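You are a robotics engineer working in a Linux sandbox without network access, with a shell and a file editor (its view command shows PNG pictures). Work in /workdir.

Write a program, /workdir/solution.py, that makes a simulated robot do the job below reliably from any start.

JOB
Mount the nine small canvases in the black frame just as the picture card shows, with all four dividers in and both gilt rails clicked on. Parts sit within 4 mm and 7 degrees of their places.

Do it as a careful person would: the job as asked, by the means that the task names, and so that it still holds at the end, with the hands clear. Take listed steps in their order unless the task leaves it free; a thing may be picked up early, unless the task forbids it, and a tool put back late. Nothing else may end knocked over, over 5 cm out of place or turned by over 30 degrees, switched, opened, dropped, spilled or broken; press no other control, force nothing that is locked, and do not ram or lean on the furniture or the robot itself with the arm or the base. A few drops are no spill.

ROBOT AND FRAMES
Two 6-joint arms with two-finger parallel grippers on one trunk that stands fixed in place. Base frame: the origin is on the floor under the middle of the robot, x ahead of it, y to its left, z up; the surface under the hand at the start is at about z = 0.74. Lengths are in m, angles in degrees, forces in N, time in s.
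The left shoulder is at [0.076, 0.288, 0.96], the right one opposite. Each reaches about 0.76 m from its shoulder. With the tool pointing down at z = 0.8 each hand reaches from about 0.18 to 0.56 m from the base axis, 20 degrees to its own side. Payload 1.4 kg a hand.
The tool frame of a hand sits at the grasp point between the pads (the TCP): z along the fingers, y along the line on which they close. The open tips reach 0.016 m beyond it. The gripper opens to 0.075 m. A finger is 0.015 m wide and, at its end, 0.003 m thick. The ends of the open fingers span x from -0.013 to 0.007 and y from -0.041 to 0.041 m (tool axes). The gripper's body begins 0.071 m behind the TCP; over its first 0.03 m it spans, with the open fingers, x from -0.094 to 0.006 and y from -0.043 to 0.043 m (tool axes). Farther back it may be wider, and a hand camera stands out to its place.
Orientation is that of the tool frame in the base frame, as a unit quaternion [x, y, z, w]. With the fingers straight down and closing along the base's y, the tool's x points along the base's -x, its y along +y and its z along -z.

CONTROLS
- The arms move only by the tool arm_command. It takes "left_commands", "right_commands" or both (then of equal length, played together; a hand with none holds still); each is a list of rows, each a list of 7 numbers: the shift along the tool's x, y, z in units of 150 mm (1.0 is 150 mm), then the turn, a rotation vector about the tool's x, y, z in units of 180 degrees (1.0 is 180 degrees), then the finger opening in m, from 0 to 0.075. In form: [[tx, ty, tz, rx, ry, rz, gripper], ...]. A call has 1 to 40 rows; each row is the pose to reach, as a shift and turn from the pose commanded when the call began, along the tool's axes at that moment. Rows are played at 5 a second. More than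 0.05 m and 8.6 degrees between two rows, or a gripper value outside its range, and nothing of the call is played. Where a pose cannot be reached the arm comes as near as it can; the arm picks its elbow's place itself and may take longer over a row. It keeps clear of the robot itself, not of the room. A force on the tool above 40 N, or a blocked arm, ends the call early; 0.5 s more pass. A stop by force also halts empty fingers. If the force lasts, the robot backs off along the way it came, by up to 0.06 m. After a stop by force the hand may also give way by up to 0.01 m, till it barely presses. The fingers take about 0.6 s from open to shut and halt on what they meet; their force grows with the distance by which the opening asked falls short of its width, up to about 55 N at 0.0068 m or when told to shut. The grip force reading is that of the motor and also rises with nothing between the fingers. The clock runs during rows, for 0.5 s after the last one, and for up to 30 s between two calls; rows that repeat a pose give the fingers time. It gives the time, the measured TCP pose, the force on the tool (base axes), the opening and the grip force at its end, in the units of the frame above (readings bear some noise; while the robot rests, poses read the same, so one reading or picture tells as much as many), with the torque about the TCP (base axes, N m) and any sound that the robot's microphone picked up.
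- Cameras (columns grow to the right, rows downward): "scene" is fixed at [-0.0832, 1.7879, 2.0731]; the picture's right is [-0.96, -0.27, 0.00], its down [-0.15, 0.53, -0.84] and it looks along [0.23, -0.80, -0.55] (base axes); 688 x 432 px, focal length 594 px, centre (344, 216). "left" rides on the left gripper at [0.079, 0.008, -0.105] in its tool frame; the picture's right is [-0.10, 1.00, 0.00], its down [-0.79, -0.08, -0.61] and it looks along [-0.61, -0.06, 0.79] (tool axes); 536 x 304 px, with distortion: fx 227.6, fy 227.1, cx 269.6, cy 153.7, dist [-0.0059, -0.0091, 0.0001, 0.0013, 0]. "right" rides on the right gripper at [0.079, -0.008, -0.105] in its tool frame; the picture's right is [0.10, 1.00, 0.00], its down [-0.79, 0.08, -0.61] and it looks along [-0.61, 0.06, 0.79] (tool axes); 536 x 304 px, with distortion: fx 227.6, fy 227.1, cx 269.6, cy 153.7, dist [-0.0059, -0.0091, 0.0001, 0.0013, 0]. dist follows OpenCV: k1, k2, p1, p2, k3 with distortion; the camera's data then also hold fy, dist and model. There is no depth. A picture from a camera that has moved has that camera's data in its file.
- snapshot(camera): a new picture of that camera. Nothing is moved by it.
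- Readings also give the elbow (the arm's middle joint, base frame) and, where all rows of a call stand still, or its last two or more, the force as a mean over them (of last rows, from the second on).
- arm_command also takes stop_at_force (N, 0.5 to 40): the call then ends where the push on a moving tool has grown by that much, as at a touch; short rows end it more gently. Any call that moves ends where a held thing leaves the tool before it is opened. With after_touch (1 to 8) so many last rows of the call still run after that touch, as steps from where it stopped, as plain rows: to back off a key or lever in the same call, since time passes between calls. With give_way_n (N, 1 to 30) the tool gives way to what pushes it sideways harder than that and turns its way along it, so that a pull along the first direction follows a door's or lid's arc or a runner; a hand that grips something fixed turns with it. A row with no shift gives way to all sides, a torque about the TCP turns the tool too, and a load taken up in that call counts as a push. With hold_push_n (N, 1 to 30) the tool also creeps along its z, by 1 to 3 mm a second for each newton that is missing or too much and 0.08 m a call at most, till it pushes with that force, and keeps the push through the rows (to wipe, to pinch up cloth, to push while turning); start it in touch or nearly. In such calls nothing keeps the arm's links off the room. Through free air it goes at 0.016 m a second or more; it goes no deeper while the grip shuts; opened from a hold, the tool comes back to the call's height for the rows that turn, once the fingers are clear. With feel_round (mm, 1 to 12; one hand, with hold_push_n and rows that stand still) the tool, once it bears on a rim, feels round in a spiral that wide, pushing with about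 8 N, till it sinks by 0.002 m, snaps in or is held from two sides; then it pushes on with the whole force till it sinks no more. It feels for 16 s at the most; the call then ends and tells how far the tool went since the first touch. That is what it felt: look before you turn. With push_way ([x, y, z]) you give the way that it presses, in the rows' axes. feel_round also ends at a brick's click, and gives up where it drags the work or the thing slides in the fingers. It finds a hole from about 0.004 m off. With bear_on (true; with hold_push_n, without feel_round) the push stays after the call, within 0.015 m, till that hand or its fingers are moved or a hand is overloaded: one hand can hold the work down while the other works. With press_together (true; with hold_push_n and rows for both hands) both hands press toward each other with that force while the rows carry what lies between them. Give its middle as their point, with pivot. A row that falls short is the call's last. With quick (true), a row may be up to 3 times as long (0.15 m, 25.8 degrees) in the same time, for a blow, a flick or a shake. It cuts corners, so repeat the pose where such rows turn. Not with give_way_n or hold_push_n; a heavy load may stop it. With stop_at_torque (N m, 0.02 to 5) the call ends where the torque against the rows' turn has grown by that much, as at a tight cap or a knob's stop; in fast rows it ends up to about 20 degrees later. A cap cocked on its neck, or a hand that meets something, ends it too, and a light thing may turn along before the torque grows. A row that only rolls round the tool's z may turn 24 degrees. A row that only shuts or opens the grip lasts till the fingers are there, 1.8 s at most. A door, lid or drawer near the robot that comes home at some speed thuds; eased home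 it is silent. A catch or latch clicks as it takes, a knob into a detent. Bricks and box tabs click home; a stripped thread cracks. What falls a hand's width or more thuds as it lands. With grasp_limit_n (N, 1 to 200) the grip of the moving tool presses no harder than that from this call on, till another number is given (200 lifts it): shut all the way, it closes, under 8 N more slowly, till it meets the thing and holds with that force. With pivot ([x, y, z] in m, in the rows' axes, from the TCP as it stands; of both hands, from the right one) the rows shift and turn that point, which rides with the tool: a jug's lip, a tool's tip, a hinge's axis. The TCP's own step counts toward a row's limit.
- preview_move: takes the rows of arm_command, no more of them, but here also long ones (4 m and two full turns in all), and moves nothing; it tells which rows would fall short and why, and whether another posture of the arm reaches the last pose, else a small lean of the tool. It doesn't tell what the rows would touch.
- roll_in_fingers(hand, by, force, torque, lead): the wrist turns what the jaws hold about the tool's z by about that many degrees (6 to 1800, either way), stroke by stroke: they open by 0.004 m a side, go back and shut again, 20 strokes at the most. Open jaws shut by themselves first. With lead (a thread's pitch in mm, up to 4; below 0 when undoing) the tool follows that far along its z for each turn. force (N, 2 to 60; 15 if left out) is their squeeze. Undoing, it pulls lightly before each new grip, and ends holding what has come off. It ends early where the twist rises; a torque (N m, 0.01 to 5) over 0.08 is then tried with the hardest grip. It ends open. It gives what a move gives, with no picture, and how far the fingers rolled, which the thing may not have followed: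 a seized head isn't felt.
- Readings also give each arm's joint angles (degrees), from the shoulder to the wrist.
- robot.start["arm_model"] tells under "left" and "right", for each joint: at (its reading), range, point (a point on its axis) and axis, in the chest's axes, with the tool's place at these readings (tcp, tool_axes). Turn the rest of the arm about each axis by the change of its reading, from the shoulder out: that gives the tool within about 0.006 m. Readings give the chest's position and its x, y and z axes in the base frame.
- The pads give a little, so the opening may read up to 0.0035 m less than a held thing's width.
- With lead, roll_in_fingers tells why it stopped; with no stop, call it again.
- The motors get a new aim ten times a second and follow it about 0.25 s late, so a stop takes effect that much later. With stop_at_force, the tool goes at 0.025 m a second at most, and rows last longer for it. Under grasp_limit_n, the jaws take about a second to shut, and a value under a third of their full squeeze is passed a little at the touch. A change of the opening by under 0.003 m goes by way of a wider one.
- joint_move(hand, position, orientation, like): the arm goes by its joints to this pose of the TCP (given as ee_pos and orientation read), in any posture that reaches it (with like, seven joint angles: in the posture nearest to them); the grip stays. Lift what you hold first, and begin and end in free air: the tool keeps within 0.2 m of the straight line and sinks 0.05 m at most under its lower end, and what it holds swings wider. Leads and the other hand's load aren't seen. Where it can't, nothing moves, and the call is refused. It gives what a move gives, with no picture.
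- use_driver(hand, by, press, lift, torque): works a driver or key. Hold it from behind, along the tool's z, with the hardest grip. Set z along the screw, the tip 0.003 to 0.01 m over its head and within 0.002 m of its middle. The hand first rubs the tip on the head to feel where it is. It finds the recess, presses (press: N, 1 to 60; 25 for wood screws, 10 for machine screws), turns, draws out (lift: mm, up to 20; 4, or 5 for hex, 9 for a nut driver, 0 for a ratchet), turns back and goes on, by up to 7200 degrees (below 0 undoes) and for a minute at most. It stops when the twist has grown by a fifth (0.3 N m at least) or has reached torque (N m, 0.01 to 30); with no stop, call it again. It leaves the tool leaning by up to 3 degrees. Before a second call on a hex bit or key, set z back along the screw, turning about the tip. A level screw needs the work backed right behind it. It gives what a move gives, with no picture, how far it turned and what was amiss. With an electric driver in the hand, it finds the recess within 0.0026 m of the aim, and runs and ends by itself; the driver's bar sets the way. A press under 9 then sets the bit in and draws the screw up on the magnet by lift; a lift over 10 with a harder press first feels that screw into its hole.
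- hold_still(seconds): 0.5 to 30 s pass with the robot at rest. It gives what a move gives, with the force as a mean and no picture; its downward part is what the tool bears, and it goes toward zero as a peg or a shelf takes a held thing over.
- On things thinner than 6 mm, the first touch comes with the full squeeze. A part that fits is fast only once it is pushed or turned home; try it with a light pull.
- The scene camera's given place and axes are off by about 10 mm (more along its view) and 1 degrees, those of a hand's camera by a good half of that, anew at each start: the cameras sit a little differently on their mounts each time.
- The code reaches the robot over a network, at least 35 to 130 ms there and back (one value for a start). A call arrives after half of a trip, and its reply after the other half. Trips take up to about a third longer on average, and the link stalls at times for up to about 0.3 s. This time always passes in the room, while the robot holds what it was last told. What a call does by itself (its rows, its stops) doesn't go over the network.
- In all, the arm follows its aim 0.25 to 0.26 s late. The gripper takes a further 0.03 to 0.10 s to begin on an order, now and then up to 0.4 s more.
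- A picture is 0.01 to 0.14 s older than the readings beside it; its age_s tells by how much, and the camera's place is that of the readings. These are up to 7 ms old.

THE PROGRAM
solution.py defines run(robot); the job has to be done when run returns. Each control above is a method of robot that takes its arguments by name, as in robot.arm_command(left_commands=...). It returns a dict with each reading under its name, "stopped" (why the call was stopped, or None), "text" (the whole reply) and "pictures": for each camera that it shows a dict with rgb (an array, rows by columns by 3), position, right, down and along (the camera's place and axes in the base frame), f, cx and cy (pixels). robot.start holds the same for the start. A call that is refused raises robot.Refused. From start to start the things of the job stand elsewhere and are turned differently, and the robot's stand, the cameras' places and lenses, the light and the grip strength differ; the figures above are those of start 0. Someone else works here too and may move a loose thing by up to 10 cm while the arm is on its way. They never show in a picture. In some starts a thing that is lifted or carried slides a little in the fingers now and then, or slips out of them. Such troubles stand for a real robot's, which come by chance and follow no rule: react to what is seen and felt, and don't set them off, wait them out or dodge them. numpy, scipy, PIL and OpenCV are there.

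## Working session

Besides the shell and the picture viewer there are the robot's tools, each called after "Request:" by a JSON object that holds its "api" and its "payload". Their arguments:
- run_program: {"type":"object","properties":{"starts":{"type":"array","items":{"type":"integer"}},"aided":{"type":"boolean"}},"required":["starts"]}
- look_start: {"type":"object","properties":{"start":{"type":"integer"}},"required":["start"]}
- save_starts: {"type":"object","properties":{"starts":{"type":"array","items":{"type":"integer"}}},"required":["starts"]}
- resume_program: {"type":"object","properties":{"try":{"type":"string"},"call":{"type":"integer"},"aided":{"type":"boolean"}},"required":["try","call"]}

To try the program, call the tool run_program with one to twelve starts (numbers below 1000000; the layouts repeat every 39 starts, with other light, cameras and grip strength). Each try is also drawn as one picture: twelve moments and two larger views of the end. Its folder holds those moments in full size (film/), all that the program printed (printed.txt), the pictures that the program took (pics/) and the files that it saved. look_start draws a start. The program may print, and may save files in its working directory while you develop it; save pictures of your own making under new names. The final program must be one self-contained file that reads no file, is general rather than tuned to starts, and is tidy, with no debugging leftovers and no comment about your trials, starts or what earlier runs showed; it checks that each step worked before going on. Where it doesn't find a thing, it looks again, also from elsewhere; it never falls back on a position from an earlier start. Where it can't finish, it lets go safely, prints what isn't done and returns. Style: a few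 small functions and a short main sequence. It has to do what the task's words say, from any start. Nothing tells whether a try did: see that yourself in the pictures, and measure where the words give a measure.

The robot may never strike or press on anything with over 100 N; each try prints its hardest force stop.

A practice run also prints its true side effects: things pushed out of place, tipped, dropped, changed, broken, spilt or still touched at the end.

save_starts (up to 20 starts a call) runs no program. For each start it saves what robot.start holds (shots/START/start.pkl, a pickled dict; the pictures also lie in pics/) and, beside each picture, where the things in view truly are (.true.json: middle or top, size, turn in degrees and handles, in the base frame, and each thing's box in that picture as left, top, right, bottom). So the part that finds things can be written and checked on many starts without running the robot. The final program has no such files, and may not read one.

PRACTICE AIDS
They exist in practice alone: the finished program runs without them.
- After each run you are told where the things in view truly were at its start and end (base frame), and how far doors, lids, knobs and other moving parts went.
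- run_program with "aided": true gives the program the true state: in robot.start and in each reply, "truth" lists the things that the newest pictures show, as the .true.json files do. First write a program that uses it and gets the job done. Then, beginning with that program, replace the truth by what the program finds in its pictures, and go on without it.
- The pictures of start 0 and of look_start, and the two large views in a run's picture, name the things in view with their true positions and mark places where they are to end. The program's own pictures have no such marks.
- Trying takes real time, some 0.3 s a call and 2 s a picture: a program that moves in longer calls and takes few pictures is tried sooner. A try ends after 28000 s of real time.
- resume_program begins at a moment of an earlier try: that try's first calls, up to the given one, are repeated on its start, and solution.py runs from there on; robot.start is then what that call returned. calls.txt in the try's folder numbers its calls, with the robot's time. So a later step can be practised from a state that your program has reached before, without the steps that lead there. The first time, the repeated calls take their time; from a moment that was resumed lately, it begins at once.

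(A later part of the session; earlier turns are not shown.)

```bash
cd /workdir && cat src/40_arm.py src/45_plan.py
```

```text
# ---------------------------------------------------------------- one arm

OPEN, TIP = 0.075, 0.016
STIFFNESS = np.array([80, 80, 80, 40, 10, 10])
ROW_UNITS = np.repeat([0.15, 180], 3)
MOST_TRIM = np.repeat([0.007, 2.5], 3)
HULL = np.array([(x, side * y, z) for side in (1, -1) for x, y, z in (
    (0, 0.03, 0.016), (-0.045, 0.045, -0.03), (-0.094, 0.05, -0.068), (0.006, 0.05, -0.06),
    (0.111, 0.015, -0.105), (-0.075, 0.03, -0.2), (-0.015, 0.03, -0.2))])


def stirred(rows, radii):
    """The rows with small level circles laid over them, which free the joints from friction."""
    phases = 2 * np.pi * np.arange(len(rows)) / 3
    return [shift(*(T[:3, 3] + (radius * np.cos(phase), radius * np.sin(phase), 0)))
            @ turn(0, 0, 150 * radius * np.cos(0.75 * phase)) @ pose(T[:3, :3])
            for T, radius, phase in zip(rows, radii, phases)]


def in_steps(start, poses):
    """The poses, with more between them where a step is too long for one row."""
    rows = [start]
    for T in poses:
        step = to_vector(inverse(rows[-1]) @ T)
        count = int(max(np.linalg.norm(step[:3]) / 0.048, np.linalg.norm(step[3:]) / 8.2)) + 1
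        rows += [rows[-1] @ from_vector(step * (k + 1) / count) for k in range(count)]
    return rows[1:]


def facing(point, yaw, lean, away, angle):
    """The hand whose camera sees a point from that far, at an angle to the fingers' line."""
    hand, a = hand_at(0, 0, 0, yaw, lean), np.radians(angle)
    seen = np.array([0.079 - away * np.sin(a), 0, -0.105 + away * np.cos(a)])
    return shift(*(point - apply(hand, seen))) @ hand


LOOKS = np.array([facing(np.zeros(3), *choice) for choice in itertools.product(
    range(0, 360, 15), (-10, 0, 12, 24, 36), (0.19, 0.23, 0.27, 0.32, 0.38, 0.45),
    (7, 14, 21, 28))])


def finger_edges(gap):
    """Points along the outlines of both fingers, in the tool frame, and the outlines' ways."""
    sides = [(FINGER_OUTLINE[k], FINGER_OUTLINE[k + 1] - FINGER_OUTLINE[k], (j + 0.5) / count)
             for k, count in enumerate((14, 3, 2, 14, 12, 6)) for j in range(count)]
    points = np.array([corner + share * way for corner, way, share in sides]) + [0, gap / 2, 0]
    along = unit(np.array([way for _, way, _ in sides]))
    return np.r_[points, points * [1, -1, 1]], np.r_[along, along * [-1, 1, -1]]


class Arm:
    """Moves one hand in true coordinates: the motors' readings corrected by joint offsets."""

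    def __init__(self, robot, name, side, sounds):
        self.robot, self.name, self.side, self.sounds = robot, name, side, sounds
        self.base = self.read_base = np.array([0.06, 0.3 * side, 0.96])
        self.offsets, self.opening, self.trim = np.zeros(6), OPEN, np.zeros(6)
        self.card, self.glare = flat(2, 0, BENCH, -90), KDTree([(9, 9)])
        self.load = np.zeros((0, 3))
        self.note(robot.start)
        self.first = self.aim = self.reading
        self.goal = self.hand
        lens = robot.start['pictures'][name]
        axes = Rotation.from_matrix(np.c_[lens['right'], lens['down'], lens['along']]).as_matrix()
        self.mount = self.rough_mount = inverse(self.reading) @ pose(axes, lens['position'])

    def note(self, reply):
        self.reply, self.gap = reply, reply[self.name + '_finger_gap']
        self.reading = pose(Rotation.from_quat(reply[self.name + '_orientation']).as_matrix(),
                            reply[self.name + '_ee_pos'])
        self.listen(reply)

    def listen(self, reply):
        self.sounds += re.findall('snap|pop', str(reply.get('heard')))

    def corrected(self, T):
        return forward(self.base, joints(self.read_base, T) + self.offsets)

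    def as_read(self, T):
        return forward(self.read_base, joints(self.base, T) - self.offsets)

    @property
    def hand(self):
        return self.corrected(self.reading)

    def reaches(self, T):
        return margin(self.base, T, self.offsets)

    def rooms(self, T, taper=50):
        """How far the hand and its load are from the robot's body and from the card."""
        points = carried(T, np.r_[HULL, self.load])
        body = np.minimum(room_to_trunk(T), points[..., len(HULL):, 0].min(-1, initial=1) - 0.18)
        return np.array([body, room_to_card(self.card, points, taper) - 0.005])

    def around(self, radius, swing, z, yaw, lean):
        """A pose round the shoulder; angles count outward, to the arm's own side."""
        x, y, _ = apply(flat(*self.base, swing * self.side), np.array([radius, 0, 0]))
        return hand_at(x, y, z, yaw * self.side, lean)

    def within(self, T, spare=8, room=0.018):
        """The pose, drawn in until the arm reaches it, and kept off the robot and the card."""
        off_body, off_card = np.array([0.003, 0, 0]), [0, 0, 0.002] - 0.003 * self.card[:3, 1]
        for _ in range(80):
            at_body, at_card = self.rooms(T, 2.5) < (room, 0.01)
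            if at_body or at_card:
                T = shift(*at_body * off_body + at_card * off_card) @ T
            elif self.reaches(T) < spare:
                out = (T[:3, 3] - self.base) * [1, 1, 0]
                inward = unit(out) * 0.005 * np.sign(0.3 - np.linalg.norm(out))
                T = shift(*inward[:2], -0.002 * (T[2, 3] > 0.9)) @ T
            else:
                break
        return T

    def vantage(self, points, rate):
        """A pose from which the points show clear of the fingers; rate weighs the eye's place."""
        hands = shift(*points.mean(0)) @ LOOKS
        cameras = hands @ self.mount
        seen = np.einsum('nji,nkj->nki', cameras[:, :3, :3], points - cameras[:, None, :3, 3])
        across, down = np.abs(seen[..., 0]) / seen[..., 2], seen[..., 1] / seen[..., 2]
        hidden = (across > 1.05) | (down < -0.6) | (down > np.clip(across - 0.2, -0.15, 0.3))
        eyes = cameras[:, :3, 3] - points.mean(0)
        toward_eye = (cameras[:, None, 0, 3] - points[:, 0]) / eyes[:, 2:]
        hidden |= points[:, 0] + 0.12 * toward_eye < 0.16
        cost = (8 * hidden.mean(1) + 10 * np.linalg.norm(eyes, axis=1) + rate(eyes)
                + 6 * np.maximum(0.7 - unit(eyes)[:, 2], 0)
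                + np.abs(joints(self.base, hands)[:, 5] - joints(self.base, self.goal)[5]) / 300)
        spare = self.reaches(hands)
        free = ((spare > 8) & (self.rooms(hands, 2.5).min(0) > 0.018)
                & (hands[:, 2, 3] > BENCH + 0.07))
        return self.within(hands[np.argmin(cost + 100 * ~free - np.minimum(spare, 0))])

    def look(self):
        reply = self.robot.snapshot(camera=self.name)
        self.listen(reply)
        return View(reply['pictures'][self.name], self.hand, self.mount, self.gap)

    def play(self, poses):
        """Plays true poses, one a row, with the trim added and drawn in to what is reached."""
        least = min(self.reaches(self.goal), 1.5)
        aims = [shift(*self.trim[:3] + T[:3, 3]) @ turn(*self.trim[3:]) @ pose(T[:3, :3])
                for T in poses]
        aims = [T if self.reaches(T) > least - 0.5 else self.within(T, least, -1) for T in aims]
        if self.reaches(np.array(aims)).min() < min(least, 0) - 3:
            raise Trouble(f'the {self.name} arm does not reach there')
        self.goal = poses[-1] if self.reaches(poses[-1]) > least - 0.5 else aims[-1]
        self.send([self.as_read(T) for T in aims])

    def send(self, aims):
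        """Sends poses as the motors read them. A row that falls short ends its call."""
        shortfalls = 0
        while aims:
            aims = in_steps(self.aim, aims)
            rows = [[*(to_vector(inverse(self.aim) @ T) / ROW_UNITS), self.opening]
                    for T in aims[:40]]
            self.note(self.robot.arm_command(**{self.name + '_commands': rows}))
            short = re.search(r'out of reach\D*(\d+)', self.reply['text'])
            done, stopped = int(short[1]) if short else len(rows), self.reply['stopped']
            self.aim, aims, shortfalls = aims[done - 1], aims[done:], shortfalls + bool(short)
            if short or stopped:
                self.aim = self.reading
                self.anchor()
            if shortfalls > 8 or stopped:
                self.goal, self.trim = self.hand, np.zeros(6)
                raise Trouble(f"the {self.name} arm is stopped: {stopped or 'no room'}")

    def anchor(self):
        """Rows count from the last aim, which a call that ends early blurs: this sets it anew."""
        say('    anchor', self.name, mm(inverse(self.aim) @ self.reading))  # DEV
        with contextlib.suppress(self.robot.Refused):
            self.note(self.robot.joint_move(
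                hand=self.name, position=self.aim[:3, 3].tolist(),
                orientation=Rotation.from_matrix(self.aim[:3, :3]).as_quat().tolist(),
                like=list(self.reply[self.name + '_joint angles'])))
            say('    anchored', mm(inverse(self.aim) @ self.reading))  # DEV

    def polar(self, T):
        x, y, z = T[:3, 3] - self.base
        swing = np.degrees(np.arctan2(y, x))
        upright = turn(0, 0, -swing) @ T @ turn(0, 180, 0)
        return np.r_[np.hypot(x, y), swing, z,
                     Rotation.from_matrix(upright[:3, :3]).as_euler('ZYX', degrees=True)]

    def path(self, start, end, step):
        """Rows from one pose to another, swinging round the shoulder."""
        a, b = self.polar(start), self.polar(end)
        change = b - a
        length = np.linalg.norm([change[0], np.radians(change[1]) * max(a[0], b[0]), change[2]])
        angle = np.linalg.norm(change[3:] + [change[1], 0, 0]) + abs(change[1]) / 4
        return [flat(*self.base, swing) @ flat(r, 0, z, yaw) @ turn(0, lean, 0) @ turn(side, 0, 0)
                @ turn(0, 180, 0) for r, swing, z, yaw, lean, side
                in np.linspace(a, b, int(max(length / step, angle / 7)) + 2)[1:]]

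    def move(self, T, step=0.012):
        self.play(self.path(self.goal, T, step) + [T])

    def travel(self, T):
        """Goes to a pose by a way that is high enough and within reach."""
        self.trim, self.goal = np.zeros(6), self.corrected(self.aim)
        rows, ends = [self.goal], np.array([self.goal, T])
        way = rows + self.path(self.goal, T, 0.025)
        spare, room = min(8, *self.reaches(ends)) - 0.01, self.rooms(ends)[0].min() - 1e-4
        for k, row in enumerate(way):
            ramp = 0.01 * min(k, len(way) - 1 - k)
            row = shift(0, 0, np.clip(BENCH + 0.095 - row[2, 3], 0, ramp)) @ row
            rows += self.path(rows[-1], self.within(row, spare, min(room + ramp, 0.025)), 0.035)
        self.play(rows[2:] + self.path(rows[-1], T, 0.015))
        if np.linalg.norm((self.aim - self.reading)[:3, 3]) > 0.007:
            self.anchor()

    def settle(self, T, tolerance):
        """Comes to rest on a pose; what the readings still show as missing is made up for."""
        if self.reaches(T) < 3:
            raise Trouble(f'the {self.name} arm has no room to work there')
        rows, about = self.path(self.goal, T, 0.008), shift(*T[:3, 3])
        for radius, count in ((0.007, 15), (0.006, 12), (0.006, 12), (0.006, 12)):
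            self.play(rows + stirred([T] * count, np.linspace(radius, 0, count)) + [T])
            miss = to_vector(inverse(about) @ self.hand @ inverse(T) @ about)
            say('      settle', mm(from_vector(miss)))  # DEV
            if max(np.hypot(*miss[:2]), abs(miss[5]) / 600) < tolerance and abs(miss[2]) < 0.0015:
                break
            rows, self.trim = [], np.clip(self.trim - 0.7 * miss, -MOST_TRIM, MOST_TRIM)

    def pressed(self, T):
        """The shift of the aim for each newton that the soft arm is to press straight down."""
        q = joints(self.base, T)
        jacobian = np.array([forward(self.base, q + np.degrees(e))[:3, 3] - T[:3, 3]
                             for e in 1e-4 * np.eye(6)]).T / 1e-4
        return -(jacobian / STIFFNESS) @ jacobian[2]

    def fingers(self, opening):
        self.opening = float(np.clip(opening, 0, OPEN))
        self.play([self.goal] * 4)

    def find_mount(self, views):
        """Finds where the camera truly sits from the outline of the open fingers."""
        points, along = finger_edges(self.gap)

        def pixels(offset):
            return views[0].project(apply(inverse(self.mount), points - offset))

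        image = np.mean([view.sharp for view in views], 0)
        normals = unit(pixels(-1e-4 * along) - pixels(0))[:, ::-1] * [1, -1]
        brightness = np.log(cv2.GaussianBlur(image.mean(2), (0, 0), 1.1) + 10)
        grid = np.array(list(itertools.product(np.arange(-0.018, 0.019, 0.0015), repeat=3)))
        tried = pixels(grid[:, None])
        steps = sample(brightness, tried + 2 * normals) - sample(brightness, tried - 2 * normals)
        offset = grid[np.clip(steps, -0.6, 0.6).mean(1).argmax()]
        for search in (4, 2, 2):
            off, strength = find_edges(image, pixels(offset), normals, np.ones_like(points), search)
            found, trust = pixels(offset) + off[:, None] * normals, np.minimum(strength / 40, 1)
            offset = least_squares(lambda o: trust * np.sum((found - pixels(o)) * normals, 1),
                                   offset, loss='cauchy', f_scale=0.5, x_scale=0.001).x
        self.mount = self.rough_mount = shift(*offset) @ self.mount

    def calibrate(self, sightings, frame):
        """Solves joint offsets, base and camera mount from (reading, frame in the camera) pairs;
        gives the frame's pose and the misfit. The hand's first reading anchors the base."""
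        spread = np.array([0.6, 1, 1, 3, 2, 4, 1, 1, 90] + [0.0005] * 3 + [0.4] * 3 + [0.003] * 3)
        angles = [joints(self.read_base, reading) for reading, _ in sightings]
        first, tip = joints(self.read_base, self.first), shift(0, 0, TIP)

        def errors(scaled):
            x = scaled * spread
            self.offsets, moved = x[:6], frame @ flat(x[6], x[7], 0, x[8])
            self.base = self.first[:3, 3] - forward(np.zeros(3), first + x[:6])[:3, 3] + x[15:]
            self.mount = tip @ from_vector(x[9:15]) @ inverse(tip) @ self.rough_mount
            misses = [to_vector(inverse(forward(self.base, q + x[:6])) @ moved
                                @ inverse(self.mount @ seen))
                      for q, (_, seen) in zip(angles, sightings)]
            return np.r_[np.ravel(misses / np.repeat([0.001, 0.25], 3)), scaled]

        best = least_squares(errors, np.zeros(len(spread)), loss='soft_l1').x
        misfit, x = np.sqrt(np.mean(errors(best)[:-len(spread)] ** 2)), best * spread
        self.goal = self.corrected(self.aim)
        return frame @ flat(x[6], x[7], 0, x[8]), misfit


# ---------------------------------------------------------------- planning grips

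LIFT = shift(0, 0, 0.045)
TIP_CORNERS = np.array([(x, y, z) for x, z in ((0.0055, 0.0159), (-0.0073, 0.0124))
                        for y in (-0.002, 0.002)])


def tip_at(point, hand):
    """The hand turned like the given one, with the fingers' lowest corner at a point."""
    corners = TIP_CORNERS @ hand[:3, :3].T
    return pose(hand[:3, :3], np.subtract(point, [*corners[:, :2].mean(0), corners[:, 2].min()]))


def grips(shape):
    """Poses of the hand in a part's frame. Bars are held near one end, so that this end shows."""
    if shape is FRAME:
        choices = [(side, (along, rim, 0.009), lean) for side, rim, along, lean in
                   itertools.product((0, 90, 180, 270), (-0.107, 0.107), (-0.06, 0), (0, 16, 32))]
    elif shape in BARS:
        point = (-{SHORT: 0.058, LONG: 0.056, RAIL: 0.045}[shape.upright], 0, shape.height - 0.008)
        choices = [(side, point, lean) for side in (90, 270) for lean in range(0, 33, 8)]
    else:
        choices = [(side, (-0.0003 * lean, 0, shape.height - 0.008), lean)
                   for side in (0, 90, 180, 270) for lean in (-26, -13, 0, 10, 20, 30, 40)]
    return [turn(0, 0, side) @ tip_at(point, hand_at(0, 0, 0, 0, lean))
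            for side, point, lean in choices]


def width(shape):
    """What lies between the fingers."""
    return 0.0295 if shape is FRAME else 2 * shape.half[0]


def hand_points(opening):
    """Corners of the fingers, the gripper's body and the camera, in the tool frame."""
    sections = ((0.014, -0.008, 0.003), (0.004, -0.015, 0.005), (-0.012, -0.029, 0.008),
                (-0.03, -0.045, 0.015))
    fingers = [(x, opening / 2 + y, z) for z, front, thick in sections
               for x, y in ((0.006, thick), (front, thick), (front, 0))]
    body = [(x, y, z) for x, z in ((-0.094, -0.071), (0.096, -0.092), (0.111, -0.112))
            for y in (0.012, 0.04)]
    points = np.array(fingers + body)
    return np.r_[points, points * [1, -1, 1]]


def outline(shape, room=0.0):
    """Points all over a part's underside, and some room round it."""
    x, y = (np.linspace(-half, half, int(half / 0.012) + 2) for half in shape.half + room)
    return np.array([(a, b, 0.004) for a in x for b in y])


def block(shape, T):
    """The obstacle that a body is: its pose, half size and height."""
    return T, shape.half, shape.height


def intrusion(poses, points, obstacles):
    """How deep the points, carried by a pose or by each of a stack, reach into the obstacles."""
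    world, depth = carried(poses, points), np.full(poses.shape[:-2], -1.0)
    for T, half, height in obstacles:
        local = apply(inverse(T), world)
        inside = np.minimum((half - np.abs(local[..., :2])).min(-1), height - local[..., 2])
        depth = np.maximum(depth, inside.max(-1))
    return depth


def effort(arm, hands):
    """How awkward it is for an arm to work at each of these poses."""
    spare = np.minimum(arm.reaches(hands), arm.reaches(LIFT @ hands))
    room = np.minimum(arm.rooms(hands), arm.rooms(LIFT @ hands)).min(0)
    lean = np.degrees(np.arccos(np.clip(-hands[..., 2, 2], -1, 1)))
    sunlit = arm.glare.query(hands[..., :2, 3])[0] < 0.05
    cost = ((np.maximum(24 - spare, 0) / 10) ** 2 + (lean / 24) ** 2
            + np.maximum(0.03 - room, 0) / 0.006 + 2.5 * sunlit)
    return np.where((spare > 6) & (room > 0), cost, np.inf)


def plan_hop(arms, shape, now, goals, spots, obstacles, failures):
    """The first move on the cheapest way from now to one of the goals, maybe by way of spots
    where the part is set down and taken anew: (cost, arm, grip, target, is it the goal).
    The more failures there were, the more the choice of grip is varied."""
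    options = [(arm, G) for arm in arms for G in grips(shape)]
    first, last = np.zeros((2, len(options)))
    ends, between = np.zeros(len(options), int), np.zeros((len(options), len(spots)))
    for k, (arm, G) in enumerate(options):
        cramped = intrusion(now @ G, hand_points(width(shape) + 0.012), obstacles)
        first[k] = effort(arm, now @ G) + max(cramped + 0.003, 0) / 0.001
        hands = np.array(goals) @ G
        far = np.maximum(np.linalg.norm(hands[:, :2, 3] - arm.base[:2], axis=1) - 0.52, 0)
        at_goals = 2 * effort(arm, hands) + (shape in DIVIDERS) * far / 0.015
        last[k], ends[k] = at_goals.min(), at_goals.argmin()
        between[k] = effort(arm, np.array(spots) @ G) if len(spots) else 0
    ahead = np.full(len(spots), np.inf)
    for _ in range(3):
        onward = np.minimum(last, (between + ahead).min(1, initial=np.inf))
        ahead = 2 + (between + onward[:, None]).min(0)
    total = first[:, None] + np.c_[last, between + ahead]
    whim = max(failures - 1, 0) * np.random.default_rng(failures).random((len(options), 1))
    k, way = np.unravel_index(np.argmin(total + whim), total.shape)
    return total[k, way], *options[k], spots[way - 1] if way else goals[ends[k]], way == 0
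```

```bash
cd /workdir && cat src/50_bench.py
```

```text
# ---------------------------------------------------------------- what lies where

# Stations of a hand: radius and swing round its shoulder, height, yaw and lean.
SEARCH = ((0.28, -45, 0.96, -30, 0), (0.42, -35, 0.96, -30, 0), (0.42, -25, 0.96, -10, 15),
          (0.22, -30, 0.96, -60, -8), (0.45, -40, 0.96, -45, 15), (0.4, -30, 0.96, -25, 22),
          (0.34, -40, 0.93, -45, 14), (0.4, -45, 0.96, -70, 10), (0.33, -20, 0.96, 0, 5))
SURVEY = ((0.28, -50, 0.94, -20, -8), (0.42, -30, 0.94, -15, 6), (0.42, -4, 0.94, 0, 6),
          (0.42, 22, 0.94, 10, 6), (0.22, 40, 0.94, 10, -8), (0.2, -10, 0.94, 0, -8))
CLOSER = tuple((radius, swing, 0.88, swing + 30, lean)
               for radius, lean in ((0.5, 12), (0.36, 0), (0.24, -8)) for swing in (-45, -15, 15))
CARD_VIEWS = ((0.33, -25, 1.02, -28, 45), (0.4, -35, 0.98, -20, 45), (0.4, -10, 1.0, -45, 45))
PARKED = (0.26, 55, 0.96, 55, 0)
# Views round the frame: yaw, lean and distance.
CALIBRATION = ((0, 0, 0.3), (-60, 0, 0.25), (-25, 22, 0.3), (0, 28, 0.42), (0, 10, 0.42),
               (0, 22, 0.24), (60, 0, 0.25), (0, 0, 0.21))
WHOLE_FRAME = outline(FRAME)[::7]


class Part:
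    """A loose part has a pose on the bench; a mounted one has a place in the frame."""

    def __init__(self, shape):
        self.shape, self.pose, self.place = shape, None, None
        self.just_found, self.askew = False, False
        self.moves, self.misses, self.failures = 0, 0, 0


class Bench:
    """The two arms and what they have seen of the frame, the card and the parts."""

    def __init__(self, robot):
        self.sounds, self.hold = [], None
        self.left = Arm(robot, 'left', 1, self.sounds)
        self.right = Arm(robot, 'right', -1, self.sounds)
        self.arms, self.busy = (self.left, self.right), {self.left, self.right}
        self.parts = [Part(shape) for shape in (*DIVIDERS, *DIVIDERS, *CANVASES, RAIL, RAIL)]
        self.places = {SHORT: [flat(x, 0, 0.006, 0) for x in (-0.033, 0.033)],
                       LONG: [flat(0, y, 0.006, 90) for y in (-0.033, 0.033)],
                       RAIL: [flat(x, 0, 0.016, 0) for x in (-0.107, 0.107)]}
        self.frame, self.body, self.fixed, self.hints = None, FRAME, [], []
        self.edge, self.span, self.current, self.slides = None, None, None, 0

    @property
    def clicks(self):
        """How many rails are clicked on, by what has been heard."""
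        return self.sounds.count('snap') - self.sounds.count('pop')

    def use(self, arm):
        """Parks the arms that are not this one."""
        for other in self.busy - {arm}:
            other.travel(other.around(*PARKED))
        self.busy = {arm} - {None}
        return arm

    def look_from(self, arm, station):
        with contextlib.suppress(Trouble):
            self.use(arm).travel(arm.within(arm.around(*station)))
        return arm.look()

    def look_at(self, points, rate):
        """A picture of the points by the arm that sees them best."""
        arm = min(self.arms, key=lambda arm: np.linalg.norm(points.mean(0) - arm.base)
                  - 0.15 * (arm in self.busy))
        self.use(arm).opening = 0
        arm.travel(arm.vantage(points, rate))
        return arm.look()

    def set_place(self, part, place):
        """Notes that a part is mounted, or no longer; the frame's model then shows that."""
        part.place, bars, canvases = place, frame_boxes(), []
        for other in self.mounted():
            (bars if other.shape in BARS else canvases).extend(other.shape.boxes_at(other.place))
        self.body = Shape('frame', bars, 0.004, loose=canvases)

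    def mounted(self):
        return [part for part in self.parts if part.place is not None]

    def loose(self, but=None):
        return [part for part in self.parts
                if part.place is None and part.pose is not None and part is not but]

    def missing(self):
        return [part for part in self.parts if part.pose is None]

    def scene(self, part):
        """The bodies that may lie beside a part or hide it."""
        return [(self.body, self.frame)] + [(other.shape, other.pose) for other in self.loose(part)
                                            if distance(other.pose, part.pose) < 0.15]

    def obstacles(self, but=None):
        return (self.fixed + [block(part.shape, part.pose) for part in self.loose(but)]
                + [block(part.shape, self.frame @ part.place) for part in self.mounted()])

    def beside(self, part):
        """What the fingers have to keep clear of as they take a part."""
        outside = intrusion(part.pose, np.zeros((1, 3)), [(self.frame, FRAME.half, 1)]) < 0
        return self.obstacles(part) + [block(FRAME, self.frame)] * int(outside)

    def free_spots(self, part, avoid=()):
        """Poses where a part may be set down: on the bench, and for bars on the frame's rim."""
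        points, is_bar = outline(part.shape), part.shape in BARS
        poses = np.array([flat(x, y, BENCH, yaw_of(self.frame) + yaw)
                          for x in np.arange(max(self.edge + 0.04, 0.24), 0.52, 0.028)
                          for y in np.arange(-0.46, 0.44, 0.04)
                          for yaw in (range(0, 180, 15) if is_bar else range(0, 360, 30))])
        obstacles = self.obstacles(part) + [block(FRAME, T) for T in (self.frame, *avoid)]
        x, y, _ = np.moveaxis(carried(poses, points), -1, 0)
        free = ((intrusion(poses, points, obstacles) < -0.018) & (x.min(1) > self.edge + 0.01)
                & (y.min(1) > self.span[0]) & (y.max(1) < self.span[1]))
        if not free.any():
            raise Lost(f'the bench has no room for a {part.shape.name}')
        rims = np.array([self.frame @ flat(x, y, 0.016, 90)
                         for x in (-0.011, 0.011) for y in (-0.112, 0.112)])
        rim_free = intrusion(rims, points, self.obstacles(part)) < -0.005
        return [*poses[free], *rims[rim_free & (is_bar and not len(avoid))]]

    def calibrate(self, arm):
        """Finds the frame, and from views of it how the arm and its camera truly stand."""
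        TAG[0] = 'calibrate'  # DEV
        views = [self.look_from(arm, station) for station in SEARCH[:3]]
        arm.find_mount(views)
        arm.opening = 0
        for view in itertools.chain(views, (self.look_from(arm, station) for station in SEARCH)):
            frame, quality = find_frame(view, FRAME, view.on_bench(268, 110), 1)
            if quality > 0.6:
                self.frame = frame
                if any(self.circle_frame(arm) for _ in range(2)):
                    return self.frame
        raise Lost(f'the {arm.name} camera does not find the frame')

    def calibrate_both(self):
        """Calibrates the arms and, if the frame has stayed, lets them agree on where it is."""
        left, right = [self.calibrate(arm) for arm in self.arms]
        if distance(left, right) < 0.02:
            half = (right - left)[:3, 3] / 2
            self.frame = shift(*-half) @ right
            for arm in self.arms:
                arm.base = arm.base + arm.side * half
                arm.goal = arm.corrected(arm.aim)

    def circle_frame(self, arm):
        """Calibrates an arm on views of the frame from all round; tells whether they agree."""
        centre, sightings, misfit = self.frame[:3, 3], [], np.inf
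        bearing = np.degrees(np.arctan2(*(centre - arm.base)[1::-1]))
        for yaw, lean, away in CALIBRATION:
            with contextlib.suppress(Trouble):
                arm.travel(arm.within(facing(centre, bearing + yaw, lean, away, 28)))
            view = arm.look()
            if sightings:
                spread, searches = [0.015] * 3 + [4] * 3, (16, 10, 6, 4, 3, 2)
                seen, quality = view.fit(FRAME, self.frame, spread, (), searches)
            else:
                seen, quality = find_frame(view, FRAME, centre, 1)
            if quality > (0.5 if sightings else 0.6):
                guess = levelled(self.frame if sightings else seen, BENCH)
                sightings.append((arm.reading, inverse(view.camera) @ seen))
                self.frame, misfit = arm.calibrate(sightings, guess)
        say('calibrate', arm.name, len(sightings), '%.2f' % misfit, arm.offsets, mm(self.frame))  # DEV
        return len(sightings) >= 6 and misfit < 2.5

    def see_frame(self, view, held=()):
        """Corrects the frame's pose from a picture; tells whether it is where it was thought."""
        first = None
        for slack, searches in ((1, (12, 8, 5, 3, 2)), (3, (24, 20, 14, 10, 6, 4, 2))):
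            spread = (0.005 * slack, 0.005 * slack, 0.004, 1, 1, 1.5 * slack)
            seen, quality = view.fit(self.body, self.frame, spread, held, searches)
            say('    frame %.2f' % quality, mm(inverse(self.frame) @ seen))  # DEV
            if quality > (0.47 if slack > 1 and distance(seen, first) < 0.001 else 0.55):
                self.frame = seen
                return True
            first = seen
        return False

    def find_frame_again(self, arm):
        """Looks for the frame from above; what the hand holds stays in it."""
        TAG[0] = 'frame again'  # DEV
        for station in SEARCH:
            view = self.look_from(arm, station)
            frame, quality = find_frame(view, self.body, self.frame[:3, 3], 0.2, self.frame)
            say('  frame again %.2f' % quality)  # DEV
            if quality > 0.55:
                self.frame = frame
                return
        raise Lost('the frame is not found')

    def check_frame(self, points=WHOLE_FRAME, rate=lambda eyes: 0):
        """A picture of points of the frame, in which the frame's pose is found anew."""
        view = self.look_at(apply(self.frame, points), rate)
        if not self.see_frame(view):
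            self.find_frame_again(*self.busy)
            view = self.look_at(apply(self.frame, points), rate)
            self.see_frame(view)
        return view

    def read_card(self):
        """Finds the picture card and notes each canvas's place from it."""
        TAG[0] = 'card'  # DEV
        views = []
        for station in CARD_VIEWS:
            views += [self.look_from(arm, station) for arm in (self.right, self.left)]
            card = find_card(views)
            order = read_card(views, card)
            if order:
                for shape, cell in zip(order, CELLS):
                    self.places[shape] = [flat(*cell, 0.006, 0)]
                self.left.card = self.right.card = card
                self.fixed.append((card @ shift(0.056, 0.018, 0), np.array([0.21, 0.098]), 0.265))
                return
        raise Lost('the picture card is not read')

    def heights_at(self, T):
        """The heights above the bench that a stray part may lie at here."""
        if distance(T, self.frame) < 0.24:
            return BENCH + np.array([0.006, 0.016, 0.028])
        if any(distance(T, part.pose) < 0.1 for part in self.loose()):
            return BENCH + np.array([0.011, 0.022])
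        return ()

    def is_on_bench(self, seen):
        """Whether a sighting lies on the bench, and not in the card's drawing."""
        sight = np.linspace(seen.eye, seen.pose[:3, 3], 40)
        return (0.15 < seen.pose[0, 3] < 0.92 and abs(seen.pose[1, 3]) < 0.7
                and room_to_card(self.left.card, sight) > 0.017)

    def detect(self, view, shapes, strays=False):
        """The sightings of these shapes in a picture that may be loose parts, best first. Strays
        may lie on other things or on their side."""
        middle, heights = view.on_bench(268, 90), self.heights_at if strays else lambda T: ()
        found = [seen for shape in CANVASES if shape in shapes
                 for seen in find_canvas(view, shape, middle, 0.35, heights)]
        for kinds in (DIVIDERS, (RAIL,)):
            if set(shapes) & set(kinds):
                bars = [bar for bar in BARS if bar.upright in kinds] if strays else kinds
                found += find_bars(view, bars, middle, 0.3, heights)
        return sorted((seen for seen in found if seen.quality > 0.22 and self.is_on_bench(seen)),
                      key=lambda seen: -seen.quality)

    def is_known(self, seen):
        """Whether a sighting shows a part whose place is known."""
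        is_bar = seen.shape in BARS
        for part in self.parts:
            if part.pose is not None and (part.shape in BARS) == is_bar:
                T = part.pose if part.place is None else self.frame @ part.place
                spots = np.array([seen.pose, sighted(seen.eye, seen.pose, T[2, 3])])[:, :3, 3]
                over = np.abs(apply(inverse(T), spots))[:, :2] < part.shape.half + (0.007, 0.015)
                alike = abs(T[:3, 0] @ seen.pose[:3, 0]) > 0.9 if is_bar else seen.quality < 0.68
                if alike and over.all(1).any():
                    return True
        return False

    def adopt(self, found, doubt=0.0):
        """Gives the missing parts the poses of their sure sightings; returns the unsure ones."""
        for seen in found:
            part = next((part for part in self.missing() if part.shape is seen.shape.upright), None)
            least = 0.8 if seen.shape.tipped else 0.55 if seen.shape in BARS else 0.68
            if part and seen.quality > least - doubt and not self.is_known(seen):
                beside = [(self.frame, FRAME.half, 1)]
                beside += [(other.pose, other.shape.half, 1) for other in self.loose()]
                height = seen.pose[2, 3] - BENCH
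                on_rest = part.shape in DIVIDERS and abs(height - REST_HEIGHT) < 0.005
                part.askew = (intrusion(seen.pose, outline(part.shape), beside) > 0
                              or (height > 0.005 and not on_rest))
                part.shape, part.pose, part.just_found = seen.shape, seen.pose, doubt > 0
                if on_rest and not part.askew:
                    self.add_rest(part)
                say('  found', part.shape.name, mm(part.pose), '%.2f' % seen.quality, 'askew' * bool(part.askew))  # DEV
        wanted = [part.shape for part in self.missing()]
        return [seen.pose for seen in found
                if seen.shape.upright in wanted and not self.is_known(seen)]

    def add_rest(self, divider):
        self.fixed.append((levelled(divider.pose, BENCH), np.array([0.024, 0.075]), REST_HEIGHT))

    def survey(self):
        """Finds the parts, the rest under the dividers and the free part of the bench."""
        TAG[0] = 'survey'  # DEV
        left, right = ([self.look_from(arm, station) for station in SURVEY] for arm in self.arms)
        found = [seen for views, shapes in ((left, BARS), (right, CANVASES))
                 for view in views for seen in self.detect(view, shapes)]
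        found.sort(key=lambda seen: -seen.quality)
        rest, quality = find_rest(left, found)
        say('  rest %.2f' % quality, rest is not None and mm(rest))  # DEV
        if quality > 0.5:
            for part, (_, place) in zip(self.parts, ON_REST):
                part.pose = rest @ place
                self.add_rest(part)
        self.hints = self.adopt(found)[:6]
        self.locate()
        for part in self.parts: report(self, part, left + right)  # DEV
        self.edge = find_bench_edge(left + right)
        self.left.glare = self.right.glare = find_glare(left + right)
        ys = np.concatenate([apply(part.pose, outline(part.shape))[:, 1] for part in self.loose()])
        self.span = max(ys.min(), -0.5), min(ys.max() + 0.02, 0.5)
        for part in self.loose():
            if part.shape in DIVIDERS and part.pose[2, 3] < BENCH + 0.007:
                self.add_rest(part)

    def forget(self, part, hint):
        """Notes that a part has to be looked for. Those like it may have moved along with it."""
        kinds = DIVIDERS if part.shape.upright in DIVIDERS else (part.shape.upright,)
        alike = [other for other in self.loose(part) if other.shape.upright in kinds]
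        self.hints += [hint] + [other.pose for other in alike]
        for other in (part, *alike):
            other.shape, other.pose = other.shape.upright, None

    def look_closely(self, T, ways):
        """A close picture of what lies round a pose, not from the ways of earlier ones."""
        size = 0.1 if any(part.shape in BARS for part in self.missing()) else 0.07
        square = np.array([(x, y, 0) for x in (-1, 1) for y in (-1, 1)])
        points = np.r_[size * square, 0.03 * square, 0.01 * square] + (*T[:2, 3], BENCH + 0.01)
        return self.look_at(points, lambda eyes: sum(3 * (unit(eyes) @ way > 0.94) for way in ways))

    def locate(self):
        """Finds the missing parts. If one does not turn up, another may have been taken for it."""
        if not self.search():
            self.forget(self.missing()[0], self.frame)
            if not self.search():
                raise Lost(f'a {self.missing()[0].shape.name} is not found')

    def search(self):
        """Looks for the missing parts near the hints, then all over; tells whether all show."""
        TAG[0] = 'locate'  # DEV
        arms, looks = self.arms[::-1], []
        if any(part.shape in BARS for part in self.missing()):
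            arms = self.arms
            self.check_frame()
        stations = [(arm, station) for tour in (SURVEY, CLOSER) for arm in arms for station in tour]
        while self.missing():
            shapes = [part.shape for part in self.missing()]
            if self.hints:
                T = self.hints.pop(0)
                earlier = [way for spot, way in looks if distance(spot, T) < 0.05]
                if len(earlier) < 2:
                    view = self.look_closely(T, earlier)
                    looks.append((T, unit(view.camera[:3, 3] - T[:3, 3])))
                    self.hints += self.adopt(self.detect(view, shapes, strays=True), 0.14)[:1]
            elif stations:
                view = self.look_from(*stations.pop(0))
                self.hints = self.adopt(self.detect(view, shapes, strays=True))[:2]
            else:
                return False
        self.hints = []
        return True
```

```bash
cd /workdir && sed -n 1,330p src/60_job.py
```

```text
# ---------------------------------------------------------------- taking and setting down

class Hold:
    """A part in a hand. Facing turns its axes so that x points the way that the hand faces."""

    def __init__(self, arm, part, grip):
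        self.arm, self.part, self.shape = arm, part, part.shape
        self.facing = turn(0, 0, 90 * round(yaw_of(grip) / 90))
        self.in_hand = inverse(grip)

    @property
    def pose(self):
        return self.arm.hand @ self.in_hand

    @property
    def gripped(self):
        return -0.003 < self.arm.gap - width(self.shape) < 0.0018

    def hand_for(self, T):
        return T @ inverse(self.in_hand)

    def between(self, A, B):
        """Shift and turn from one pose of the part to another, in the axes that the hand faces."""
        return to_vector(inverse(A @ self.facing) @ B @ self.facing)

    def spread(self, along, across, up, roll, pitch, yaw):
        if abs(self.facing[0, 0]) < 0.5:
            return across, along, up, pitch, roll, yaw
        return along, across, up, roll, pitch, yaw

    def see(self, view, others):
        """Corrects how the part lies in the fingers from a picture."""
        shape = self.shape
        if not self.gripped:
            raise Trouble(f'the {shape.name} is not in the fingers')
        if shape in BARS:
            spread = self.spread(0.002, 0.001, 0.0003, 0.3, 0.3, 1)
            seen, quality = view.fit(shape, self.pose, spread, others, (8, 5, 3, 2, 2))
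            slid, ends = view.slide(shape, seen, 0.012, 0, others)
            if ends > view.slide(shape, seen, 0.0015, 0, others)[1] + 0.15:
                say('    slid %.2f' % ends, mm(inverse(seen) @ slid)[1])  # DEV
                seen, quality = view.fit(shape, slid, spread, others, (4, 3, 2, 2))
        else:
            spread = self.spread(0.002, 0.001, 0.001, 0.5, 1.5, 1)
            nudges = [shift(*x * self.facing[:3, 0]) for x in (-0.016, -0.008, 0.008, 0.016)]
            seen, quality = view.seek(shape, self.pose, spread, others, nudges, 0.4)
        say('    held %.2f' % quality, mm(inverse(self.pose @ self.facing) @ seen @ self.facing), truth_of(view, self.shape, seen @ self.facing), 'n', view.n)  # DEV
        if quality > 0.4:
            self.in_hand = inverse(view.hand) @ seen
        self.arm.load = apply(self.in_hand, outline(shape))

    def level(self):
        """Takes the part to have turned level between the pads, as it does when pressed down."""
        hand = self.arm.hand
        about = levelled(hand, hand[2, 3] - 0.012)
        pitch = to_vector(inverse(about) @ self.pose @ self.facing)[4]
        self.in_hand = inverse(hand) @ about @ turn(0, -pitch, 0) @ inverse(about) @ self.pose


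def release(bench):
    """Opens the fingers a little and lifts them off the part."""
    hold, bench.hold = bench.hold, None
    arm, hold.arm.load = hold.arm, np.zeros((0, 3))
    if hold.part.pose is not None:
        hold.part.pose = hold.pose
    arm.fingers(max(width(hold.shape), arm.gap) + 0.006)
    say('    opened', bench.sounds[-2:]) if hold.shape is RAIL else 0  # DEV
    arm.move(LIFT @ arm.goal)


def see_loose(bench, view, part):
    """Corrects a loose part's pose from close by; one that is not there becomes a missing one."""
    shape, scene, trusted, part.just_found = part.shape, bench.scene(part), part.just_found, False
    if shape in BARS:
        seen, quality = fit_bar(view, shape, part.pose, 0.004 if part.askew else 0.015, scene)
        if not part.askew:
            quality = min(quality, 0.25 + view.slide(shape, seen, 0.003, 0.0015, scene)[1])
    else:
        steps, spread = np.linspace(-0.02, 0.02, 5), (0.01, 0.01, 0.005, 0.5, 0.5, 4)
        nudges = [shift(x, y, 0) for x in steps for y in steps]
        seen, quality = view.seek(shape, part.pose, spread, scene, nudges, 0.7)
        motifs = motif_turns(view, shape, seen) + [0.25, 0, 0, 0]
        seen, quality = seen @ turn(0, 0, 90 * motifs.argmax()), min(quality, 0.15 + motifs.max())
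    say('    loose %.2f' % quality, mm(inverse(part.pose) @ seen), 'ends %.2f' % view.slide(part.shape, seen, 0.003, 0.0015, bench.scene(part))[1] if part.shape in BARS else motifs, truth_of(view, part.shape, seen), 'n', view.n)  # DEV
    clear = shape in DIVIDERS and quality > 0.5 and not part.askew
    kind = divider_kind(view, seen) if clear else shape
    others = [other for other in bench.loose(part) if other.shape is kind and kind is not shape]
    if others:
        say('  WRONG KIND')  # DEV
        bench.forget(part, part.pose)
        others[0].pose, others[0].askew = seen, False
    elif quality > 0.45:
        part.pose = seen
    elif not trusted:
        bench.forget(part, part.pose)
    return part.pose is not None


def close_in(bench, hold, grip):
    """Lowers the open fingers round a part by sight."""
    arm, part, spread = hold.arm, hold.part, (0.003, 0.003, 0.002, 0.3, 0.3, 2)
    for _ in range(2):
        arm.settle(levelled(part.pose, part.pose[2, 3]) @ grip, 0.0015)
        view = arm.look()
        seen, quality = view.fit(part.shape, part.pose, spread, bench.scene(part), (6, 4, 2, 2))
        part.pose = seen if quality > 0.4 else part.pose
        miss = hold.between(hold.pose, part.pose)
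        say('    at %.2f' % quality, mm(from_vector(miss)), truth_of(view, part.shape, part.pose), 'n', view.n)  # DEV
        if np.abs(miss[:3]).max() < 0.003:
            return
    if miss[2] < -0.005:
        raise Trouble(f'the fingers do not get round the {part.shape.name}')


def opening_for(bench, part, hand):
    """The widest opening at which the fingers get round a part without meeting its neighbours."""
    openings = width(part.shape) + np.array([0.018, 0.012, 0.007])
    depths = [intrusion(hand, hand_points(opening), bench.beside(part)) for opening in openings]
    return openings[np.argmin(np.maximum(depths, -0.003))]


def pick(bench, arm, part, grip):
    """Takes a part and lifts it; tells whether it lay where it was thought."""
    TAG[0] = 'pick ' + part.shape.name  # DEV
    deeper = min(0.004 + 0.004 * part.misses, 0.014) if part.askew else 0.0015 * (part.misses > 0)
    planned, grip = part.pose, shift(0, 0, -deeper) @ grip
    is_divider = part.shape.upright in DIVIDERS
    bench.use(arm).opening = OPEN if is_divider else opening_for(bench, part, planned @ grip)
    arm.travel(LIFT @ planned @ grip)
    if (not see_loose(bench, arm.look(), part) or distance(part.pose, planned) > 0.015
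            or np.abs(part.pose - planned)[:2, :2].max() > 0.15):
        return False
    if is_divider:
        arm.fingers(opening_for(bench, part, part.pose @ grip))
    hold = Hold(arm, part, grip)
    if part.askew:
        hand = levelled(part.pose, part.pose[2, 3]) @ grip
        arm.settle(shift(0, 0, 0.016 + deeper) @ hand, 0.0015)
        arm.move(hand, 0.004)
    else:
        close_in(bench, hold, grip)
    kept = from_vector(hold.between(hold.pose, part.pose) * [1, 0, 1, 0, 1, 0])
    hold.in_hand, bench.hold = inverse(grip) @ hold.facing @ kept @ inverse(hold.facing), hold
    arm.fingers(0)
    say('    gap %.1f' % (arm.gap * 1000))  # DEV
    if not hold.gripped:
        part.misses += 1
        raise Trouble(f'the fingers missed the {part.shape.name}')
    arm.move(LIFT @ arm.goal)
    hold.see(arm.look(), bench.scene(part))
    return True


def line_up(bench, place, tolerance):
    """Brings the held part to a pose in the frame by sight; tells whether the frame was there."""
    hold, arm = bench.hold, bench.hold.arm
    for _ in range(4):
        view = arm.look()
        if not bench.see_frame(view, [(hold.shape, hold.pose)]):
            return False
        hold.see(view, [(bench.body, bench.frame)])
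        miss = to_vector(inverse(bench.frame @ place) @ hold.pose)
        say('   line up', _, mm(from_vector(miss)))  # DEV
        at_ends = abs(np.radians(miss[5])) * hold.shape.half[1]
        if max(np.hypot(*miss[:2]), at_ends) < tolerance and abs(miss[2]) < 0.002:
            break
        arm.settle(hold.hand_for(bench.frame @ place), 0.6 * tolerance)
    return True


def best_spot(bench):
    """The free spot on the bench that the held part is most easily set down on."""
    hold = bench.hold
    spots = np.array([T for T in bench.free_spots(hold.part) if T[2, 3] < BENCH + 0.008])
    ways = np.linalg.norm(spots[:, :3, 3] - hold.pose[:3, 3], axis=1)
    return spots[np.argmin(effort(hold.arm, hold.hand_for(spots)) + 5 * ways)]


def set_down(bench, spot):
    """Sets the held part down on the bench or the frame's rim."""
    hold, arm, part = bench.hold, bench.hold.arm, bench.hold.part
    TAG[0] = 'set down ' + hold.shape.name  # DEV
    arm.travel(hold.hand_for(LIFT @ spot))
    if spot[2, 3] > BENCH + 0.008:
        place = inverse(bench.frame) @ spot
        if not line_up(bench, shift(0, 0, 0.008) @ place, 0.002):
            bench.find_frame_again(arm)
            set_down(bench, best_spot(bench))
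            return
        spot = bench.frame @ place
    else:
        arm.settle(hold.hand_for(shift(0, 0, 0.008) @ spot), 0.003)
    down = hold.hand_for(spot)
    press = shift(*arm.pressed(down))
    rows = arm.path(arm.goal, press @ press @ down, 0.002)
    arm.play(stirred(rows, [0.003] * len(rows)) + [press @ down] * 2)
    say('   set down', mm(inverse(spot) @ hold.pose))  # DEV
    too_high = hold.pose[2, 3] > spot[2, 3] + 0.008
    release(bench)
    part.pose, part.askew, part.misses = levelled(part.pose, spot[2, 3]), False, 0
    if too_high:
        bench.fixed.append((levelled(spot, BENCH), np.array([0.01, 0.01]), 0.005))
        bench.forget(part, spot)


def roll_upright(bench):
    """Tilts a held bar that lay on its side past its balance, sets its edge on the bench and
    draws the fingers away, so that it comes to lie on its underside."""
    hold, arm, part = bench.hold, bench.hold.arm, bench.hold.part
    TAG[0] = 'roll ' + hold.shape.name  # DEV
    way, opening = -hold.shape.tipped, width(hold.shape) + 0.004
    edge = shift(way * hold.shape.half[0], 0, 0)
    spots = np.array([T @ turn(0, 0, yaw) for T in bench.free_spots(part) for yaw in (0, 180)
                      if T[2, 3] < BENCH + 0.008])
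    hands = hold.hand_for(spots @ edge @ turn(0, 48 * way, 0) @ inverse(edge))
    drawn_off = spots @ shift(0.035 * way, 0, 0.004) @ np.linalg.inv(spots) @ hands
    obstacles = bench.obstacles(part) + [block(FRAME, bench.frame)]
    points = np.r_[hand_points(opening), HULL]
    costs = sum(effort(arm, T) + 1000 * np.maximum(intrusion(T, points, obstacles) + 0.01, 0)
                for T in (hands, drawn_off))
    k = costs.argmin()
    say('   roll %.1f' % costs[k], mm(spots[k]), joints(arm.base, hands[k]))  # DEV
    if costs[k] == np.inf:
        raise Trouble(f'the {arm.name} arm has no room to turn a bar over')
    arm.travel(LIFT @ hands[k])
    arm.settle(shift(0, 0, 0.008) @ hands[k], 0.003)
    rows = arm.path(arm.goal, shift(*arm.pressed(hands[k])) @ hands[k], 0.002)
    arm.play(stirred(rows, [0.003] * len(rows)) + [hands[k]] * 2)
    say('   edge down', mm(inverse(hands[k]) @ arm.hand))  # DEV
    arm.fingers(opening)
    arm.move(drawn_off[k], 0.003)
    say('   drawn', mm(inverse(spots[k]) @ arm.hand @ inverse(hands[k]) @ spots[k]))  # DEV
    bench.forget(part, spots[k])
    release(bench)


def let_go(bench):
    """After trouble: sets down what is still held and lifts the empty hand. A part that was in
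    the fingers has to be looked for."""
    hold = bench.hold
    if hold and hold.gripped:
        with contextlib.suppress(Trouble, Lost):
            hold.arm.move(hold.arm.within(LIFT @ hold.arm.goal))
            set_down(bench, best_spot(bench))
    if bench.hold:
        bench.forget(hold.part, hold.pose)
        with contextlib.suppress(Trouble):
            release(bench)
    for arm in bench.busy:
        with contextlib.suppress(Trouble):
            arm.move(arm.within(shift(0, 0, max(BENCH + 0.1 - arm.hand[2, 3], 0)) @ arm.hand))


# ---------------------------------------------------------------- bringing things within reach

def hook_pose(bench, arm, part):
    """The shut fingers over a canvas's far edge, or on its top where they get no farther, as
    steeply as the arm's reach allows; and the pull that brings the canvas nearer."""
    out = unit((part.pose[:3, 3] - arm.base) * [1, 1, 0])
    beyond = part.shape.half[0] / np.abs(out @ part.pose[:3, :2]).max() + 0.009
    tip = part.pose[:3, 3] + beyond * out + (0, 0, part.shape.height - 0.003)
    bearing = np.degrees(np.arctan2(out[1], out[0]))
    choices = np.array(list(itertools.product(range(-20, 21, 10), range(30, 70, 3), (95, -95),
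                                              (0, 0.003, 0.006, 0.03, 0.036, 0.042, 0.05))))
    hands = np.array([tip_at(tip - short * out,
                             hand_at(0, 0, 0, bearing + yaw, lean) @ turn(0, 0, roll))
                      for yaw, lean, roll, short in choices])
    obstacles, spare = bench.obstacles(part) + [(flat(0, 0, BENCH, 0), 9, 0.01)], arm.reaches(hands)
    cost = (np.maximum(9 - spare, 0) + 200 * (spare < 3.5) + np.abs(choices) @ (0.1, 0.05, 0, 1500)
            + 100 * (intrusion(hands, hand_points(0)[-12:], obstacles) > 0)
            + 500 * np.maximum(0.01 - arm.rooms(hands)[1], 0))
    say('   fetch', mm(part.pose), cost.min(), choices[cost.argmin()], arm.reaches(hands[cost.argmin()]), arm.rooms(hands[cost.argmin()]))  # DEV
    return hands[cost.argmin()], shift(*-0.05 * out)


def fetch(bench, part):
    """Draws a canvas that is too far to grasp a little nearer."""
    TAG[0] = 'fetch ' + part.shape.name  # DEV
    arm = bench.use(min(bench.arms, key=lambda arm: np.linalg.norm(part.pose[:3, 3] - arm.base)))
    arm.opening, planned = 0, part.pose
    arm.travel(arm.within(LIFT @ hook_pose(bench, arm, part)[0], 4))
    if not see_loose(bench, arm.look(), part) or distance(part.pose, planned) > 0.025:
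        return
    hand, pull = hook_pose(bench, arm, part)
    arm.settle(shift(0, 0, 0.012) @ hand, 0.003)
    on_top = distance(hand @ shift(0, 0, TIP), part.pose) < 0.02
    down = shift(*(3 if on_top else 1.5) * arm.pressed(pull @ hand)) @ hand
    arm.play(arm.path(arm.goal, down, 0.006) + [down] * 2 + arm.path(down, pull @ down, 0.005))
    arm.move(LIFT @ pull @ hand)
    part.pose = pull @ part.pose


def way_for_frame(bench):
    """The way that the frame is best slid along, or None, and the parts that lie in that way."""
    frame, ideal, points = bench.frame, max(0.38, bench.edge + 0.11), outline(FRAME)

    def awkward(T):
        ahead = T[0, 3] - ideal
        return (ahead / (0.025 if ahead < 0 else 0.04)) ** 2 + abs(T[1, 3] + 0.01) / 0.1

    options = [(awkward(frame) - 1, None, [])]
    for x, y in itertools.product((-0.02, -0.01, 0, 0.02, 0.05), np.arange(-0.06, 0.061, 0.02)):
        way = np.array([shift(share * (ideal + x - frame[0, 3]), share * y, 0) @ frame
                        for share in np.linspace(0.3, 1, 5)])
        blocking = [part for part in bench.loose() if part.pose[2, 3] < BENCH + 0.007
                    and intrusion(way, points, [block(part.shape, part.pose)]).max() > -0.008]
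        if intrusion(way, points, bench.fixed).max() < -0.008:
            options.append((awkward(way[-1]) + 0.7 * len(blocking), way, blocking))
    return min(options, key=lambda option: option[0])[1:]


def slide_frame(bench, target):
    """Grips the frame's rim and slides the frame to a target."""
    TAG[0] = 'draw frame'  # DEV
    planned, opening = bench.frame, width(FRAME) + 0.014
    cost, arm, grip, _, _ = plan_hop(bench.arms, FRAME, planned, [target], [], bench.obstacles(),
                                     bench.slides - 1)
    say('   slide %.1f' % cost, arm.name, mm(grip))  # DEV
    if cost == np.inf:
        return
    bench.use(arm).opening = opening
    arm.travel(LIFT @ planned @ grip)
    if bench.see_frame(arm.look()) and distance(bench.frame, planned) < 0.02:
        arm.settle(levelled(bench.frame, bench.frame[2, 3]) @ grip, 0.002)
        arm.fingers(0)
        in_hand, way = inverse(arm.hand) @ bench.frame, (target - planned)[:3, 3]
        try:
            arm.play([shift(*share * way) @ arm.goal for share in (*np.linspace(0, 1, 25), 1, 1)])
```

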